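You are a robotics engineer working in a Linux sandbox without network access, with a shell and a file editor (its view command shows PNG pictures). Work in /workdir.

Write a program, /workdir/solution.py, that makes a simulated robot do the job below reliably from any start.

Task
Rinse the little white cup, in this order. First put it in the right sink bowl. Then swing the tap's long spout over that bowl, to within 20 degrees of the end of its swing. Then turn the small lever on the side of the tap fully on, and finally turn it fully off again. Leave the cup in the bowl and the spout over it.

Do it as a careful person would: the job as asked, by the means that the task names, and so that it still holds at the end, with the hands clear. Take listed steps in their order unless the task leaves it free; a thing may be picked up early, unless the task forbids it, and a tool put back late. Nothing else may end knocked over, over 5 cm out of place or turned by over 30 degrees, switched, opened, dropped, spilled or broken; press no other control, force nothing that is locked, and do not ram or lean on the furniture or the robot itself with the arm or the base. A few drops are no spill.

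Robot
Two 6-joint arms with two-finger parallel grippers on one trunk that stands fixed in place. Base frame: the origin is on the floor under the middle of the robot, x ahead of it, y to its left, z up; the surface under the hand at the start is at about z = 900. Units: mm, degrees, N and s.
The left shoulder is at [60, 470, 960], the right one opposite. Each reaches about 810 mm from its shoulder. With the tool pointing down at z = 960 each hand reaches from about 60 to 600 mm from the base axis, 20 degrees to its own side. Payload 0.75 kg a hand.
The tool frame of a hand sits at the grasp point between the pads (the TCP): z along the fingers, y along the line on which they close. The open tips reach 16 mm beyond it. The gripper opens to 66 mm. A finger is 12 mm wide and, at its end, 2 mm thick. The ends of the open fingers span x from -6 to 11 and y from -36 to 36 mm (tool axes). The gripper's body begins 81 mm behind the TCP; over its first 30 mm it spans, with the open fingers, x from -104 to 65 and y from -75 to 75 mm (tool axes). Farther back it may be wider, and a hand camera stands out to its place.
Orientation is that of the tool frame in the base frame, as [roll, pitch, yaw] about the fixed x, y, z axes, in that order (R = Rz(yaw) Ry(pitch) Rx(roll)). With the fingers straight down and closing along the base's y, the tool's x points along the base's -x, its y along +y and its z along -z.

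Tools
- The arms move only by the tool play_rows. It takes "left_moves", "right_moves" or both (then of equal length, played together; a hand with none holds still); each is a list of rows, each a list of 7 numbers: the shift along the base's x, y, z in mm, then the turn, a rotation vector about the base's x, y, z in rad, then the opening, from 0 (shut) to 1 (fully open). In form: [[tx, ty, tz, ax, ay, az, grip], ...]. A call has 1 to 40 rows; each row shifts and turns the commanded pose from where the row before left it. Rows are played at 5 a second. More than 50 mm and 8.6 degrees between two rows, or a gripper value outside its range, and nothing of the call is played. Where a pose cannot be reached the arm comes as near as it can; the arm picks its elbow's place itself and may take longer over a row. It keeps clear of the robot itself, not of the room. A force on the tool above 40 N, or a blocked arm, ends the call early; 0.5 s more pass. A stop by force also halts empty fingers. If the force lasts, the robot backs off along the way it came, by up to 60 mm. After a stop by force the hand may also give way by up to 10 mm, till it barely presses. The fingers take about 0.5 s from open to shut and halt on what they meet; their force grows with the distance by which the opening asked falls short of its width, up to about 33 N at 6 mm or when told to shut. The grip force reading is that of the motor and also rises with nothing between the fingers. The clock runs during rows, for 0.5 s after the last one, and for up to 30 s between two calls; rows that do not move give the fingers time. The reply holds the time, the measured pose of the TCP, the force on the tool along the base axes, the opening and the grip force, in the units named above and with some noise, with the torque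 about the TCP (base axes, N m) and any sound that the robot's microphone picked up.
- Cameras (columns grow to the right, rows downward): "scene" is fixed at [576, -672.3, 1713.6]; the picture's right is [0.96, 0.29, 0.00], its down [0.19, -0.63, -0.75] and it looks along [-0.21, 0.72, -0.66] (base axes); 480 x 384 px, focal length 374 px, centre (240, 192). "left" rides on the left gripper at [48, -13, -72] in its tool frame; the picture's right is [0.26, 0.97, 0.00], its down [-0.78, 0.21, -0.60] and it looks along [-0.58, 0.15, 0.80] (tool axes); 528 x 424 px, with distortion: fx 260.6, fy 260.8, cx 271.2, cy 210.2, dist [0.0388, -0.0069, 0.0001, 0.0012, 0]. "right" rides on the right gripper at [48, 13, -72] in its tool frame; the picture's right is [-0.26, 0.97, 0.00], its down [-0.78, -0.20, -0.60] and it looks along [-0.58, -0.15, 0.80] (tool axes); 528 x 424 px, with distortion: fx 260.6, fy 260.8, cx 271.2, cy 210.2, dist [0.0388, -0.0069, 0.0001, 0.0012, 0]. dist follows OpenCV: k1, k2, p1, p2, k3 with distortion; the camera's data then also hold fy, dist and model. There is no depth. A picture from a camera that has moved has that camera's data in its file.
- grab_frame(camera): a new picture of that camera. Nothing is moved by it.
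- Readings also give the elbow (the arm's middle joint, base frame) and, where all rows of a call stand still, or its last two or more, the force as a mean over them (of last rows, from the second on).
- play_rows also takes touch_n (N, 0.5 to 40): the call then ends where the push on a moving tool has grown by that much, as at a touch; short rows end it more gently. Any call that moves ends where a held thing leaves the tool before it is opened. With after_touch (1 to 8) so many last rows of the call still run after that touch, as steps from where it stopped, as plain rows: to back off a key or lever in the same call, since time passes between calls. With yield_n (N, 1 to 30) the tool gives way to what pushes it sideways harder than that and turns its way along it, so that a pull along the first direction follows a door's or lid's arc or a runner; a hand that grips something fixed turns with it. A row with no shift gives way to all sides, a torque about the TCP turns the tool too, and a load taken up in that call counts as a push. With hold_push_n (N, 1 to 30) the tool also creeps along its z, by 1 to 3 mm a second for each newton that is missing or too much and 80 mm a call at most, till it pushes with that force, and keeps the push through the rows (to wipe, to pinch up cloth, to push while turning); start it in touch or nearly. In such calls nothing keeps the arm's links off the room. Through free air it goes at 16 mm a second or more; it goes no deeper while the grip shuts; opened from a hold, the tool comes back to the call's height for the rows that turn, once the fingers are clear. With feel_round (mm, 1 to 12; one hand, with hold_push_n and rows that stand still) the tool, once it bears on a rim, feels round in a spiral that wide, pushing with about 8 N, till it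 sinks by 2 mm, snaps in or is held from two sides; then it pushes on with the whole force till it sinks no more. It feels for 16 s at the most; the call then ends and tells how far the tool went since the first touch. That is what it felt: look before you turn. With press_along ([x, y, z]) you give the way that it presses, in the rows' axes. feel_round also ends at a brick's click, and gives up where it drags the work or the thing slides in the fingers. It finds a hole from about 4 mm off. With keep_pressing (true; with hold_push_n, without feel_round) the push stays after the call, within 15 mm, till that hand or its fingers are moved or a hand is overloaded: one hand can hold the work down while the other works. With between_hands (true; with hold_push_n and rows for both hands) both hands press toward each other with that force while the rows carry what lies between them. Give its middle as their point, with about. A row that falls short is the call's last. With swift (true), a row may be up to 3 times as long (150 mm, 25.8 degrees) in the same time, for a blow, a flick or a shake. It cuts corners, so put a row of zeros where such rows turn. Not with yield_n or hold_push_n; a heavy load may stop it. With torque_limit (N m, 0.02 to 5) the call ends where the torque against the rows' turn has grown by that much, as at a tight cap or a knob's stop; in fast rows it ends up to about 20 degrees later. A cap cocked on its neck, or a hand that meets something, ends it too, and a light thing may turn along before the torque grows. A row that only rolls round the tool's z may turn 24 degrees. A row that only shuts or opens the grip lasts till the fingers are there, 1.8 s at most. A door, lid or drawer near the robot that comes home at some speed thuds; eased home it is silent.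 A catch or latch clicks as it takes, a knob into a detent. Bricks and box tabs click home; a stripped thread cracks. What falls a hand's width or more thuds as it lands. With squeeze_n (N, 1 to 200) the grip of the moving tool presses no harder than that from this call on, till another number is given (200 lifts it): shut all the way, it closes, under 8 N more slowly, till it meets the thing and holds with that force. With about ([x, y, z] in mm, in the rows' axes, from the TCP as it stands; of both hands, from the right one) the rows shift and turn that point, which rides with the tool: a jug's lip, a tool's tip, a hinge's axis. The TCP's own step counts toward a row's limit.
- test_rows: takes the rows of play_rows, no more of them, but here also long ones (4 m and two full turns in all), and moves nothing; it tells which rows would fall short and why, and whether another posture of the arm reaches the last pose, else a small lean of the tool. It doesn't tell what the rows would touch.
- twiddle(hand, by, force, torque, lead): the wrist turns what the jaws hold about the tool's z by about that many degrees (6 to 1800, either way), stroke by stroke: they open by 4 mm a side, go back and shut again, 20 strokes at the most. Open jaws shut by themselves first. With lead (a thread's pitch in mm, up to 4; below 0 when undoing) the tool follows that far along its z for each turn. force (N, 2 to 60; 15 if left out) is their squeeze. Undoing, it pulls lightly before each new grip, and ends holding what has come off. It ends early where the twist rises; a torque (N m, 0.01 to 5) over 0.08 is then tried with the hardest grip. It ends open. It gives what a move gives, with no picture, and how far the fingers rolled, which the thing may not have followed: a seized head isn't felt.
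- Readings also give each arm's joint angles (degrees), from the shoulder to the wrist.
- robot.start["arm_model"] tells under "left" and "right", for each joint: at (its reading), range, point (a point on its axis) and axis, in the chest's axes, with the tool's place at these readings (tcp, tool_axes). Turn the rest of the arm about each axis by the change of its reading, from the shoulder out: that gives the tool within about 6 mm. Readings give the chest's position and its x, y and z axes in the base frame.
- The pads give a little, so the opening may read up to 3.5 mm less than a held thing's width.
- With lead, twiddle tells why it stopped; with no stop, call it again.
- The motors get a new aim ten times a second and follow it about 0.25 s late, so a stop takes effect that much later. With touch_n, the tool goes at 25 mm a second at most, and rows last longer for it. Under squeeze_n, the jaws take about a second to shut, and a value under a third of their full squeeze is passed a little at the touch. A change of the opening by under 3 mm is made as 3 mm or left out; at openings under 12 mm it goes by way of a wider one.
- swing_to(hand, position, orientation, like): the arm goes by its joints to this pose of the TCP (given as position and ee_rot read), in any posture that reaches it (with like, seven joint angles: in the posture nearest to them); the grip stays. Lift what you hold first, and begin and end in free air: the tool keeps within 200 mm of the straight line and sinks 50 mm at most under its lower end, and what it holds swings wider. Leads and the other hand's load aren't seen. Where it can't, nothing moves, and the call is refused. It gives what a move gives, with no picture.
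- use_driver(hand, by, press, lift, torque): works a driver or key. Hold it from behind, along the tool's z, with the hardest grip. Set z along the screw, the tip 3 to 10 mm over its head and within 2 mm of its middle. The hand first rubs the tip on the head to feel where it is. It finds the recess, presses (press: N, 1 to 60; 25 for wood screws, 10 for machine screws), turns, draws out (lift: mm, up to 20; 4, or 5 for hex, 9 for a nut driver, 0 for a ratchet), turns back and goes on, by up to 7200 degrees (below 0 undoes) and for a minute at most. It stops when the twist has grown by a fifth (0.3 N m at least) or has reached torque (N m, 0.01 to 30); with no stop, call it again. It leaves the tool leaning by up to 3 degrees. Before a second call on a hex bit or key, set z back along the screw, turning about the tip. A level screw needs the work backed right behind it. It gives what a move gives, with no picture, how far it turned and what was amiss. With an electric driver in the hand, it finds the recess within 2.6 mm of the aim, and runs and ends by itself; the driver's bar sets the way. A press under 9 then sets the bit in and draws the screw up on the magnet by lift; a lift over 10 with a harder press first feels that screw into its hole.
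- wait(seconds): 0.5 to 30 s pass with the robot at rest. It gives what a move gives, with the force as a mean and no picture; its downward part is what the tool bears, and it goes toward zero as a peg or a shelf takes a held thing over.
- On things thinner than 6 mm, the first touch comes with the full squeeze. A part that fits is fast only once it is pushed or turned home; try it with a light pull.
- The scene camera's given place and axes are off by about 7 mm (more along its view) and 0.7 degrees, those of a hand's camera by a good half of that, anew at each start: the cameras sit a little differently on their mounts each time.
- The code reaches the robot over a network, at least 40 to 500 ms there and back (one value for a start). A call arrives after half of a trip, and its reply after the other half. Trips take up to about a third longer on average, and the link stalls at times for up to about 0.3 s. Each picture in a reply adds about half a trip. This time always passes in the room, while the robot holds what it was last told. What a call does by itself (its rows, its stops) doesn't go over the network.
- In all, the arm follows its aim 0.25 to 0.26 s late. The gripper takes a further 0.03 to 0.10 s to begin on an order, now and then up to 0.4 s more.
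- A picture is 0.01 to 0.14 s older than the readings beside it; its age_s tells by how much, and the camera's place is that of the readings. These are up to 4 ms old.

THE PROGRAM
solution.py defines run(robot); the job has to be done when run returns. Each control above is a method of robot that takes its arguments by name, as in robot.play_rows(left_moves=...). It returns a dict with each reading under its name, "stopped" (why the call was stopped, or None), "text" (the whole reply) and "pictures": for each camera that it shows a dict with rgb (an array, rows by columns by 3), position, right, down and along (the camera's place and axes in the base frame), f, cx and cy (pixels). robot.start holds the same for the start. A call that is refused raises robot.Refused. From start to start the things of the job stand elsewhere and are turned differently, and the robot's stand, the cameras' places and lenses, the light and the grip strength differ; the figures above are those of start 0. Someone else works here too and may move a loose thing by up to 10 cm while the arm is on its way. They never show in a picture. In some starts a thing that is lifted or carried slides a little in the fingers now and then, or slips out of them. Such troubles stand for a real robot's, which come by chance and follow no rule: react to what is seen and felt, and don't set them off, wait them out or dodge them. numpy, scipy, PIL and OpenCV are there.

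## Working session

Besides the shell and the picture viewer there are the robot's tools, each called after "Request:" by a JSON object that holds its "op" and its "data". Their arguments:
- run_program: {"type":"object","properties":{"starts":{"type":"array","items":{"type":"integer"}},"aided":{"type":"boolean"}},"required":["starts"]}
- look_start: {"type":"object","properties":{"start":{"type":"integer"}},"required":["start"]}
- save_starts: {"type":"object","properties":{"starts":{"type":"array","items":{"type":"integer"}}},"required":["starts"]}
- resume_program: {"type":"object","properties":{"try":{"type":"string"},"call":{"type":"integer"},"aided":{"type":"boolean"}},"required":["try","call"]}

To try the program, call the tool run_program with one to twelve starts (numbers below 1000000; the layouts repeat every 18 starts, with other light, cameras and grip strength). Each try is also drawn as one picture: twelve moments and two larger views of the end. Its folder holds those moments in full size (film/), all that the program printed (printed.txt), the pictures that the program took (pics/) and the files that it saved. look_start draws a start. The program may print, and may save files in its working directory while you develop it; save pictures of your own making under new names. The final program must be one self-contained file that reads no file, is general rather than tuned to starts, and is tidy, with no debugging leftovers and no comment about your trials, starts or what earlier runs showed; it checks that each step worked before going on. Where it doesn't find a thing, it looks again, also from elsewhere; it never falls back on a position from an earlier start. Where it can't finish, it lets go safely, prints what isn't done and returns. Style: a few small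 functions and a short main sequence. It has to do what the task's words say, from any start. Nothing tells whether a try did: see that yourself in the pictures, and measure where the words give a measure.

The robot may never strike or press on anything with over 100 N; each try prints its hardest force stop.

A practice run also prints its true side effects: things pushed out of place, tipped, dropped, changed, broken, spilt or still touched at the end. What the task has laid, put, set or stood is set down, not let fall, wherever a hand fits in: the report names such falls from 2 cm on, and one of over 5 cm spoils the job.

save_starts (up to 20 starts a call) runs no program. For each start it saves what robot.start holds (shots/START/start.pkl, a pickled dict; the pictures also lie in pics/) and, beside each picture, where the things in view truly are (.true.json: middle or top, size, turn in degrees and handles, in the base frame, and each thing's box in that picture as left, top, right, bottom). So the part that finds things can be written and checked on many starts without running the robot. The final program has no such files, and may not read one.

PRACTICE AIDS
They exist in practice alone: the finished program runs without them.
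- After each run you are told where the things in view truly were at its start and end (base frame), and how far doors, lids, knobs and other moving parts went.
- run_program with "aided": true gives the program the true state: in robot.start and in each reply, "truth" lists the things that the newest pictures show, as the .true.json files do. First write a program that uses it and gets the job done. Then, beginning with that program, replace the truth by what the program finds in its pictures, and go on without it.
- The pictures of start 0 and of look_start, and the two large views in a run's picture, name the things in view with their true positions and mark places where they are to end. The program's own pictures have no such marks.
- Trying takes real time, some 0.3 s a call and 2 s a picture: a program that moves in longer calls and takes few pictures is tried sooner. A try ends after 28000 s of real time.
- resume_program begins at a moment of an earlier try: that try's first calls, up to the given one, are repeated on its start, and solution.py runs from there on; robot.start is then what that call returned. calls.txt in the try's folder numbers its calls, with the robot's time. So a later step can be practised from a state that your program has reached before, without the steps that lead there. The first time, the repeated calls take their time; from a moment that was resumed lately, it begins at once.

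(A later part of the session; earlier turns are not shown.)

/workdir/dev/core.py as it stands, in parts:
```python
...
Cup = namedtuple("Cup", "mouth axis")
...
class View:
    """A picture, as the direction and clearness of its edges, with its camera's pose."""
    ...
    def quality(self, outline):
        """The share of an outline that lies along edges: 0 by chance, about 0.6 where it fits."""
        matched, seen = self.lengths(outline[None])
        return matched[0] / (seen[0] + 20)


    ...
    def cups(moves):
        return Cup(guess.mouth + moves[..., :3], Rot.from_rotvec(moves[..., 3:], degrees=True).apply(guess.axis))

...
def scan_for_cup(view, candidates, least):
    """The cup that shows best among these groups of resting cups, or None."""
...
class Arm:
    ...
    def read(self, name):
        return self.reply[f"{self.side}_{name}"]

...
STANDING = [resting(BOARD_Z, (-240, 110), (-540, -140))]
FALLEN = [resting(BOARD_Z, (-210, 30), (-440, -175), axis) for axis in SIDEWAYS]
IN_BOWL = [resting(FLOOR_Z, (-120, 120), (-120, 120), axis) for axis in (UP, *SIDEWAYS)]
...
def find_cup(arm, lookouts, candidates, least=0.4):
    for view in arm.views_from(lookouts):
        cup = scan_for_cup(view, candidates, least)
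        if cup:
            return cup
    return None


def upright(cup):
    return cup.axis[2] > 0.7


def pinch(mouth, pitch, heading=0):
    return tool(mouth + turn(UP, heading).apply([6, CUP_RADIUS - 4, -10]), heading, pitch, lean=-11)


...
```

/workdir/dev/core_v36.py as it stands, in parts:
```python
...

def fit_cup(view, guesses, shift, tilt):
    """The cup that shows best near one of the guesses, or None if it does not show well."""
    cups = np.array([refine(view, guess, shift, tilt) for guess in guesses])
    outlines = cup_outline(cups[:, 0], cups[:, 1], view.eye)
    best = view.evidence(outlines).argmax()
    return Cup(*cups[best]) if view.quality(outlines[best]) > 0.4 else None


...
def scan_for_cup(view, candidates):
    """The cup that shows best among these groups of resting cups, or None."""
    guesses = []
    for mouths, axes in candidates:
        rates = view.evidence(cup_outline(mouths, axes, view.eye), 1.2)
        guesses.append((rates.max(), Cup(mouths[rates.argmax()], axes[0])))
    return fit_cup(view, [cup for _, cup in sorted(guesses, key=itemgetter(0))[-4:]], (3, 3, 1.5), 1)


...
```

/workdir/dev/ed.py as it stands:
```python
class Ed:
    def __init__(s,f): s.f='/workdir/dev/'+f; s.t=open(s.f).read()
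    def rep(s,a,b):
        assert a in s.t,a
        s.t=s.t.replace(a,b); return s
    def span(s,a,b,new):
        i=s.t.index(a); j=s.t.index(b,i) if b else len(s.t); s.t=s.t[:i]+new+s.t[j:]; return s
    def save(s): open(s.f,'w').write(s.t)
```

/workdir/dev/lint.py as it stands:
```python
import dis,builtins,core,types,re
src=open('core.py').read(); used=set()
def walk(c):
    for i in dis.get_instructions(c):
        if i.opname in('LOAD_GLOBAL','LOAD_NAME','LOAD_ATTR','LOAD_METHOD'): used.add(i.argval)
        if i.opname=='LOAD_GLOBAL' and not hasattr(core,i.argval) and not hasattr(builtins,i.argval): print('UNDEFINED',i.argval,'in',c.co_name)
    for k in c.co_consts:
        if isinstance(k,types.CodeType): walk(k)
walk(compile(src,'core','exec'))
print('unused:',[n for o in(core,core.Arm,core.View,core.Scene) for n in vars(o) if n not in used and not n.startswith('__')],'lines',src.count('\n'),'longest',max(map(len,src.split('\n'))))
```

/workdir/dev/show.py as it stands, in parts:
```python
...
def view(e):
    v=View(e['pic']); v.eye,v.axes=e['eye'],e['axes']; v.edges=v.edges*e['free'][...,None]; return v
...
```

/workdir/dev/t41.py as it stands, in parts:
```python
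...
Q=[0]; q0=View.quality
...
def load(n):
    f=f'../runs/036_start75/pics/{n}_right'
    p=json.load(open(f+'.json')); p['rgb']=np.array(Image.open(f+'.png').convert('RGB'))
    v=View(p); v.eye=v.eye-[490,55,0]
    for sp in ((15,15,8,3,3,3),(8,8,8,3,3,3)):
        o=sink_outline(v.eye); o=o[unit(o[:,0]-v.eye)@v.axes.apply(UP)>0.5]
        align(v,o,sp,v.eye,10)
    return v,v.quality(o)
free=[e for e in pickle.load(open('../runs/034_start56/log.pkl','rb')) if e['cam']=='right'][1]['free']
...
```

```bash
cd /workdir/dev && for f in t40.py t41.py t42.py dropped.py; do echo "--- $f"; cat $f; done; cat wrap.py | head -80; ls /workdir; ls /workdir/runs 2>/dev/null | tail -30
```

```text
--- t40.py
from core import *
import glob,re
GL=np.array([(-48,-335),(-150,-367),(26,-335),(-150,-390),(27,-335),(-150,-462),(45,-335),(-45,-335),(-150,-441),(-7,-335),(-150,-406),(-150,-431),(-56,-335),(37,-335),(-85,-335),(-150,-399),(-150,-456),(-117,-335)],float)
CU=np.array([[-118,-246],[-168,-214],[-71,-230],[-102,-222],[-47,-214],[-89,-237],[-69,-226],[-98,-241],[-80,-330],[-95,-275],[-59,-266],[-148,-227],[-96,-233],[-52,-242],[-168,-297],[-19,-311],[-67,-351],[-74,-242]],float)
n=0
for f in sorted(glob.glob('../runs/0*/printed.txt')):
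    s=int(re.search(r'start(\d+)',f).group(1)); r=int(f.split('/')[2][:3])
    if r in(22,23,24,27): continue
    cs=[np.array([float(x) for x in m.split()]) for m in re.findall(r'^cup #\d+ \(\[([-\d\. ]+)\]',open(f).read(),re.M)]
    cs=[c for c in cs if 940<c[2]<965]
    if not cs: continue
    n+=1
    d=cs[-1][:2]-CU[s%18]
    if norm(d)>25: print(r,s,'move',d,round(norm(d)),'to',cs[-1][:2],'glass dist',round(norm(cs[-1][:2]-GL[s%18])))
print(n)
class A:
    wrist=Arm.wrist; as_read=Arm.as_read
    error=NO_ERROR
a=A(); a.shoulder=np.array([60-490,-470-55,960.])
rng=np.random.default_rng(0)
cam=np.array([[x,y,z] for x in (35,50,65) for y in (-22,2,26) for z in (-78,-96,-115)]+[[x,y,z] for x in (-25,0,30) for y in range(-75,76,15) for z in (-81,-111)],float)
cam=np.vstack([cam,*finger_hulls(40)])
tot=[]
for k in range(18):
    h=c2=m=0
    for _ in range(120):
        t=rng.uniform(0,2*np.pi); c=CU[k]+rng.uniform(40,100)*np.array([np.cos(t),np.sin(t)])
        if norm(c-GL[k])<75 or norm(c,5)<190 or c[0]<-215 or c[0]>55: continue
        m+=1
        cup=Cup(np.array([*c,952.]),UP); g=cup_grasp(a,cup,35 if k in(1,5,9,15) else 30)
        p=g.place+g.rotation.apply(cam)
        h+=((norm(p[:,:2]-GL[k],axis=1)<29)&(p[:,2]<983)).any()
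        path=np.linspace(c,[25,-38],60)
        c2+=(norm(path-GL[k],axis=1)<59).any()
    tot.append((h/m,c2/m))
print(np.round(tot,2).T,np.mean(tot,0))
--- t41.py
from core import *
import core,json,glob,pickle
from PIL import Image
Q=[0]; q0=View.quality
def q(s,o): Q[0]=q0(s,o); Q.append(s.lengths(o[None])); return Q[0]
View.quality=q
def load(n):
    f=f'../runs/036_start75/pics/{n}_right'
    p=json.load(open(f+'.json')); p['rgb']=np.array(Image.open(f+'.png').convert('RGB'))
    v=View(p); v.eye=v.eye-[490,55,0]
    for sp in ((15,15,8,3,3,3),(8,8,8,3,3,3)):
        o=sink_outline(v.eye); o=o[unit(o[:,0]-v.eye)@v.axes.apply(UP)>0.5]
        align(v,o,sp,v.eye,10)
    return v,v.quality(o)
free=[e for e in pickle.load(open('../runs/034_start56/log.pkl','rb')) if e['cam']=='right'][1]['free']
for n in ('041','044','075','078','081','084','054'):
    v,ql=load(n); v.edges*=free[...,None]
    c=scan_for_cup(v,IN_BOWL if n in('084','054') else STANDING+FALLEN)
    print(n,round(ql,2),c and (c.mouth.round(),c.axis.round(2)),round(Q[0],2),np.round(Q[-1]).ravel())
qs=[]
for d in sorted(glob.glob('../runs/034_*')+glob.glob('../runs/025_*')+glob.glob('../runs/019_*')):
    e=[e for e in pickle.load(open(d+'/log.pkl','rb')) if e['cam']=='right'][1]
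    v=View(e['pic']); v.eye,v.axes=e['eye'],e['axes']; v.edges*=e['free'][...,None]
    scan_for_cup(v,IN_BOWL); qs.append(round(float(Q[0]),2))
print('empty bowl',sorted(qs))
--- t42.py
exec(open('t41.py').read().split("for n in ('041'")[0])
for n in ('044','078','084','054'):
    v,ql=load(n); v.edges*=free[...,None]
    c=scan_for_cup(v,IN_BOWL[:1]); print(n,c and c.mouth.round(),round(Q[0],2))
qs=[]
for d in sorted(glob.glob('../runs/034_*')+glob.glob('../runs/025_*')+glob.glob('../runs/019_*')):
    e=[e for e in pickle.load(open(d+'/log.pkl','rb')) if e['cam']=='right'][1]
    v=View(e['pic']); v.eye,v.axes=e['eye'],e['axes']; v.edges*=e['free'][...,None]
    scan_for_cup(v,IN_BOWL[:1]); qs.append(round(float(Q[0]),2))
print('empty bowl, standing only',sorted(qs))
L=pickle.load(open('../runs/019_start49/log.pkl','rb'))
for e in [e for e in L if e['cam']=='right' and e['pose'][0][2]>1090 and e['pose'][0][1]<-215 and ('sink',) in e['fits']][1:7]:
    v=View(e['pic']); v.eye,v.axes=e['eye'],e['axes']; v.edges*=e['free'][...,None]
    c=scan_for_cup(v,STANDING+FALLEN); print('true fallen',e['pose'][0].round(),c and (c.mouth.round(),c.axis.round(1)),round(Q[0],2))
--- dropped.py

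def _run(robot):
    scene=Scene(robot); arm=Arm(robot,'right',scene)
    arm.swing(OVER_BOARD[0]); arm.calibrate(); cup=pick_up(arm,find_cup(arm,OVER_BOARD,STANDING),30)
    h=int(robot.start['pictures']['scene']['rgb'].astype(int).sum())%100
    arm.go(raised(arm.pose(),35)); low=plan_set_down(arm,pinch(np.zeros(3),30))[1]
    arm.go(Pose(low.place+[0,-h,184],low.rotation)); arm.jaws(30); arm.go(raised(arm.pose(),50)); print('DROP',h)
    put_cup_in_bowl(arm); scene.look()
    for p in OVER_BOWL: arm.swing(p); arm.locate()


# ======== development wrapper ========
import pickle as _pk, time as _tm, traceback as _tb
np.set_printoptions(suppress=True, precision=1, linewidth=200)
_LOG=[]; _ST={}
def _f(x):
    if isinstance(x,Rot): return 'R'+str(x.as_rotvec(degrees=True).round(1))
    if isinstance(x,(tuple,list)): return '('+' '.join(_f(y) for y in x)+')'
    if isinstance(x,np.ndarray): return np.array2string(x,precision=2) if abs(x).max()<=1 else str(np.round(x).astype(int))
    if isinstance(x,(float,np.floating)): return f'{x:.2f}'
    return str(x)[:60]
class _Robot:
    def __init__(s,r): s.r=r; s.start=r.start; s.Refused=r.Refused; s.n=0
    def __getattr__(s,name):
        def call(**kw):
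            s.n+=1
            r=getattr(s.r,name)(**kw)
            tr=''
            for t in r.get('truth') or []:
                if t['name']=='sink right': _ST['o']=np.array(t['top'])*[1,1,0]
            for t in r.get('truth') or []:
                v={'kahawa cup':lambda:f"cup{_f(np.array(t['centre'])-_ST.get('o',0))}t{t['tilt']}",'sink swivel spout':lambda:f"sp{t['now']}",'sink tap lever':lambda:f"lv{t['now']}",'tea glass':lambda:f"gl{_f(np.array(t['centre'])-_ST.get('o',0))}"}.get(t['name'])
                if v and _ST.get(t['name'])!=v(): _ST[t['name']]=v(); tr+=' T:'+v()
            if name=='grab_frame':
                _ST['pic']=r['pictures'][kw['camera']]; _ST['n']=s.n
                if tr: print(f'   #{s.n} pic',kw['camera'],tr)
            else: _ST['tr']=_ST.get('tr','')+tr; _ST['n']=s.n
            return r
        return call
def _wrap(owner,name,after):
    f=owner[name] if isinstance(owner,dict) else getattr(owner,name)
    def g(*a,**k):
        t=_tm.process_time(); r=None; _ST['qs']=[]
        try: r=f(*a,**k); return r
        finally:
            _ST['dt']=_tm.process_time()-t
            try: after(r,*a,**k)
            except Exception as e: print('wrap',name,repr(e))
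    if isinstance(owner,dict): owner[name]=g
    else: setattr(owner,name,g)
_MV=[]
def _moved(r,s,*a,**k):
    _MV.append(dict(n=_ST['n'],side=s.side,aim=tuple(s.aim),goal=tuple(s.goal),read=tuple(s.reading()),drag=s.drag,shoulder=s.shoulder,J=s.read('joint angles'),F=s.read('contact_force'),w=s.read('gripper_width'),stopped=s.reply['stopped'],text=s.reply['text']))
    p,R=s.reading(); snd=[l for l in s.reply['text'].split('\n') if 'sound' in l or 'heard' in l or 'short' in l]
    print(f"   #{_ST['n']} {s.side[0]} t{s.reply['time']:.0f} {_f(s.pose()[0])} e{np.round(p-s.goal[0]).astype(int)} s{norm(s.wrist(s.reading())):.0f} F{norm(s.read('contact_force')):.0f} w{s.read('gripper_width'):.0f} g{s.read('grip_force'):.0f} J{np.round(s.read('joint angles')).astype(int)[4:]}",s.reply['stopped'] or '',*snd,_ST.pop('tr',''))
def _viewed(v,s,*a,**k):
    v.n=_ST['n']; _ST['arm']=s; _LOG.append(dict(n=v.n,cam=getattr(s,'side','scene'),pic=_ST['pic'],view=v,eye0=v.eye,axes0=v.axes,reply={k:x for k,x in getattr(s,'reply',{}).items() if k not in('pictures','text')},pose=tuple(s.pose()) if hasattr(s,'pose') else None,fits=[],truth={k:x for k,x in _ST.items() if k.startswith(('kah','sink','tea'))}))
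def _note(v,x):
    for e in _LOG:
        if e['view'] is v: e['fits'].append(x)
def _cup(r,v,g,*a):
    p,R=_ST['arm'].pose(); g=g[-1]
    print(f'cup #{v.n}',_f(r) if r else 'NONE near '+_f(g.mouth),'q',_f(_ST['q']),'held '+_f(R.inv().apply(r[0]-p))+_f(R.inv().apply(r[1])) if r and norm(r[0]-p)<50 else ''); _note(v,('cup',*(r or g),bool(r)))
def _ang(r,arm,ws,j):
    print('ANGLE',j.name,_ST['n'],r,_f(_ST['qs'][-3:])); [e['fits'].append((j.name,r)) for e in _LOG[-len(ws)-1:]]
_wrap(Arm,'call',_moved); _wrap(Arm,'grab',_viewed); _wrap(Scene,'grab',_viewed)
_q=View.quality
def _quality(s,o): q=_q(s,o); _ST['q']=q; _ST['qs'].append(q); return q
View.quality=_quality
_wrap(Scene,'__init__',lambda r,s,*a:(print('sink',-s.rotation.inv().apply(s.shift),_f(s.rotation),'q',_f(_ST['q']),'dt',_f(_ST['dt'])),_LOG[-1]['fits'].append(('sink',))))
_wrap(Arm,'calibrate',lambda r,s,*a:(print('mount',s.side,s.mount),_LOG[-2]['fits'].append(('mount',))))
_wrap(Arm,'locate',lambda r,s,*a,**k:(print(f"locate #{_ST['n']}",_f(s.error),'q',_f(_ST['q']),'' if r else 'FAILED'),_LOG[-1]['fits'].extend([('sink',)]+([(a[0].name,a[1])] if a else []))))
_wrap(globals(),'fit_cup',_cup)
_wrap(globals(),'part_angle',_ang)
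_wrap(globals(),'survey_bowl',lambda r,*a:print('pitch',r[0]))
_run=run
def run(robot):
    try: _run(_Robot(robot))
    except Exception: print(_tb.format_exc())
    for e in _LOG:
        v=e.pop('view'); e['eye'],e['axes'],e['free']=v.eye,v.axes,v.edges[...,2].astype('uint8')
    _pk.dump(_LOG,open('log.pkl','wb')); _pk.dump(_MV,open('moves.pkl','wb'))
    print('\n'.join([' '*60]*45))
dev
pics
runs
shots
solution.py
start0
034_start56
034_start57
034_start58
034_start59
034_start60
034_start61
035_start121
035_start62
035_start63
035_start64
035_start65
035_start66
035_start68
035_start69
035_start70
035_start71
035_start72
035_start73
036_start139
036_start74
036_start75
036_start76
036_start77
036_start78
036_start79
036_start80
036_start81
036_start82
036_start83
036_start84
```

```bash
cd /workdir/dev && cp core_v36.py core.py && python - <<'EOF'
from ed import Ed
e = Ed('core.py')
e.rep('''def fit_cup(view, guesses, shift, tilt):
    """The cup that shows best near one of the guesses, or None if it does not show well."""''',
'''def upright(cup):
    return cup.axis[2] > 0.7


def fit_cup(view, guesses, shift, tilt, doubt=0):
    """The cup that shows best near one of the guesses, or None if it does not show well.
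    A fallen one has to show better by the doubt."""''')
e.rep('''    return Cup(*cups[best]) if view.quality(outlines[best]) > 0.4 else None''',
'''    cup = Cup(*cups[best])
    return cup if view.quality(outlines[best]) > 0.4 + (0 if upright(cup) else doubt) else None''')
e.rep('''[-4:]], (3, 3, 1.5), 1)''', '''[-4:]], (3, 3, 1.5), 1, doubt=0.07)''')
e.rep('''    return None


def upright(cup):
    return cup.axis[2] > 0.7


def pinch''', '''    return None


def pinch''')
e.save()
EOF
python lint.py; diff core_v36.py core.py
cat > t43.py <<'EOF'
exec(open('t41.py').read().split("for n in ('041'")[0])
for n in ('041','044','075','078','081','084','054'):
    v,ql=load(n); v.edges*=free[...,None]
    c=scan_for_cup(v,IN_BOWL if n in('084','054') else STANDING+FALLEN)
    print(n,round(ql,2),c and (c.mouth.round(),c.axis.round(2)),round(Q[0],2))
hits=[]
for d in sorted(glob.glob('../runs/034_*')+glob.glob('../runs/025_*')+glob.glob('../runs/019_*')):
    e=[e for e in pickle.load(open(d+'/log.pkl','rb')) if e['cam']=='right'][1]
    v=View(e['pic']); v.eye,v.axes=e['eye'],e['axes']; v.edges*=e['free'][...,None]
    c=scan_for_cup(v,IN_BOWL)
    if c: hits.append((d,c.mouth.round(),c.axis.round(1),round(float(Q[0]),2)))
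print('empty bowl false hits',*hits,sep='\n')
EOF
python t43.py; grep -h "^cup #" ../runs/02[2347]_*/printed.txt | grep -v held | grep -v NONE | awk '{print}' | head -70
```

```text
unused: ['run'] lines 737 longest 119
274,275c274,280
< def fit_cup(view, guesses, shift, tilt):
<     """The cup that shows best near one of the guesses, or None if it does not show well."""
---
> def upright(cup):
>     return cup.axis[2] > 0.7
> 
> 
> def fit_cup(view, guesses, shift, tilt, doubt=0):
>     """The cup that shows best near one of the guesses, or None if it does not show well.
>     A fallen one has to show better by the doubt."""
279c284,285
<     return Cup(*cups[best]) if view.quality(outlines[best]) > 0.4 else None
---
>     cup = Cup(*cups[best])
>     return cup if view.quality(outlines[best]) > 0.4 + (0 if upright(cup) else doubt) else None
295c301
<     return fit_cup(view, [cup for _, cup in sorted(guesses, key=itemgetter(0))[-4:]], (3, 3, 1.5), 1)
---
>     return fit_cup(view, [cup for _, cup in sorted(guesses, key=itemgetter(0))[-4:]], (3, 3, 1.5), 1, doubt=0.07)
495,498d500
< 
< 
< def upright(cup):
<     return cup.axis[2] > 0.7
041 0.38 None 0.32
044 0.46 None 0.42
075 0.49 None 0.35
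078 0.48 None 0.37
081 0.39 None 0.32
084 0.46 (array([ 48., -24., 803.]), array([-0.  ,  0.01,  1.  ])) 0.46
054 0.45 None 0.45
empty bowl false hits
('../runs/019_start49', array([-56., -68., 803.]), array([0., 0., 1.]), 0.41)
('../runs/025_start67', array([-55., -63., 803.]), array([0., 0., 1.]), 0.41)
cup #6 ([ -70 -231  953] [ 0.02 -0.    1.  ]) q 0.49 
cup #19 ([-163 -283  933] [-0.75 -0.57  0.33]) q 0.42 
cup #29 ([-162 -283  933] [-0.74 -0.59  0.32]) q 0.45 
cup #39 ([-161 -284  933] [-0.72 -0.61  0.32]) q 0.44 
cup #49 ([-162 -278  933] [-0.75 -0.58  0.32]) q 0.42 
cup #59 ([-163 -283  933] [-0.76 -0.56  0.33]) q 0.43 
cup #69 ([-163 -284  933] [-0.75 -0.58  0.33]) q 0.43 
cup #6 ([ -86 -237  952] [ 0.01 -0.    1.  ]) q 0.50 
cup #19 ([ -48 -227  952] [-0.01  0.    1.  ]) q 0.41 
cup #32 ([ -49 -230  952] [0.01 0.01 1.  ]) q 0.41 
cup #43 ([ -47 -233  933] [-0.89  0.31  0.32]) q 0.42 
cup #54 ([ -48 -225  952] [-0. -0.  1.]) q 0.40 
cup #66 ([ -48 -233  933] [-0.89  0.31  0.32]) q 0.45 
cup #6 ([ -79 -333  952] [ 0.03 -0.01  1.  ]) q 0.58 
cup #20 ([-131 -362  933] [-0.79 -0.53  0.29]) q 0.54 
cup #22 ([-126 -360  940] [-0.85 -0.46  0.24]) q 0.67 
cup #32 ([-134 -362  933] [-0.79 -0.54  0.29]) q 0.53 
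cup #34 ([-127 -360  940] [-0.85 -0.46  0.24]) q 0.66 
cup #44 ([-132 -362  934] [-0.79 -0.54  0.29]) q 0.54 
cup #46 ([-127 -360  940] [-0.85 -0.46  0.25]) q 0.68 
cup #56 ([-134 -360  933] [-0.79 -0.53  0.3 ]) q 0.53 
cup #58 ([-128 -356  941] [-0.86 -0.45  0.24]) q 0.66 
cup #68 ([-134 -362  933] [-0.79 -0.54  0.3 ]) q 0.53 
cup #70 ([-127 -360  941] [-0.86 -0.46  0.24]) q 0.64 
cup #80 ([-135 -361  933] [-0.78 -0.54  0.3 ]) q 0.53 
cup #82 ([-127 -359  941] [-0.86 -0.46  0.24]) q 0.63 
cup #6 ([ -50 -243  952] [ 0.01 -0.    1.  ]) q 0.50 
cup #21 ([-109 -266  934] [-0.73 -0.6   0.32]) q 0.44 
cup #31 ([-109 -267  934] [-0.74 -0.59  0.32]) q 0.47 
cup #41 ([-109 -266  934] [-0.73 -0.6   0.32]) q 0.46 
cup #51 ([-110 -266  934] [-0.74 -0.59  0.32]) q 0.45 
cup #61 ([-109 -266  934] [-0.74 -0.59  0.32]) q 0.45 
cup #71 ([-110 -266  934] [-0.74 -0.59  0.32]) q 0.44 
cup #6 ([ -86 -237  951] [ 0.01 -0.01  1.  ]) q 0.50 
cup #19 ([ -45 -227  952] [0. 0. 1.]) q 0.41 
cup #32 ([ -44 -232  952] [ 0.   -0.01  1.  ]) q 0.40 
cup #46 ([ -45 -227  952] [-0.  0.  1.]) q 0.41 
cup #57 ([ -46 -230  952] [0.   0.01 1.  ]) q 0.41 
cup #68 ([ -44 -232  952] [0. 0. 1.]) q 0.42 
cup #80 ([ -44 -231  952] [ 0.01 -0.    1.  ]) q 0.40 
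cup #6 ([ -79 -332  952] [ 0.03 -0.01  1.  ]) q 0.59 
cup #20 ([-139 -365  934] [-0.8  -0.53  0.28]) q 0.54 
cup #23 ([-134 -363  941] [-0.85 -0.46  0.26]) q 0.70 
cup #6 ([ -50 -242  952] [ 0.01 -0.    1.  ]) q 0.50 
cup #20 ([ -96 -269  951] [0.03 0.01 1.  ]) q 0.52 
cup #22 ([-100 -259  958] [ 0.04 -0.03  1.  ]) q 0.63 
cup #6 ([ -87 -236  951] [ 0.02 -0.    1.  ]) q 0.50 
cup #9 ([ -93 -239  954] [0.03 0.01 1.  ]) q 0.67 
cup #6 ([ -79 -334  952] [ 0.03 -0.    1.  ]) q 0.55 
cup #9 ([ -80 -341  951] [ 0.07 -0.04  1.  ]) q 0.68 
cup #33 ([110 -55 802] [ 0. -0.  1.]) q 0.46 
cup #6 ([ -54 -261  952] [0.02 0.   1.  ]) q 0.56 
cup #9 ([ -58 -261  956] [ 0.06 -0.01  1.  ]) q 0.69 
cup #9 ([  43 -217  952] [ 0.01 -0.    1.  ]) q 0.42 
cup #12 ([  34 -207  962] [ 0.04 -0.03  1.  ]) q 0.60 
```

```bash
cd /workdir/dev && cp core.py ../solution.py && python -c "import ast;ast.parse(open('../solution.py').read())"
```

```text
(no output)
```

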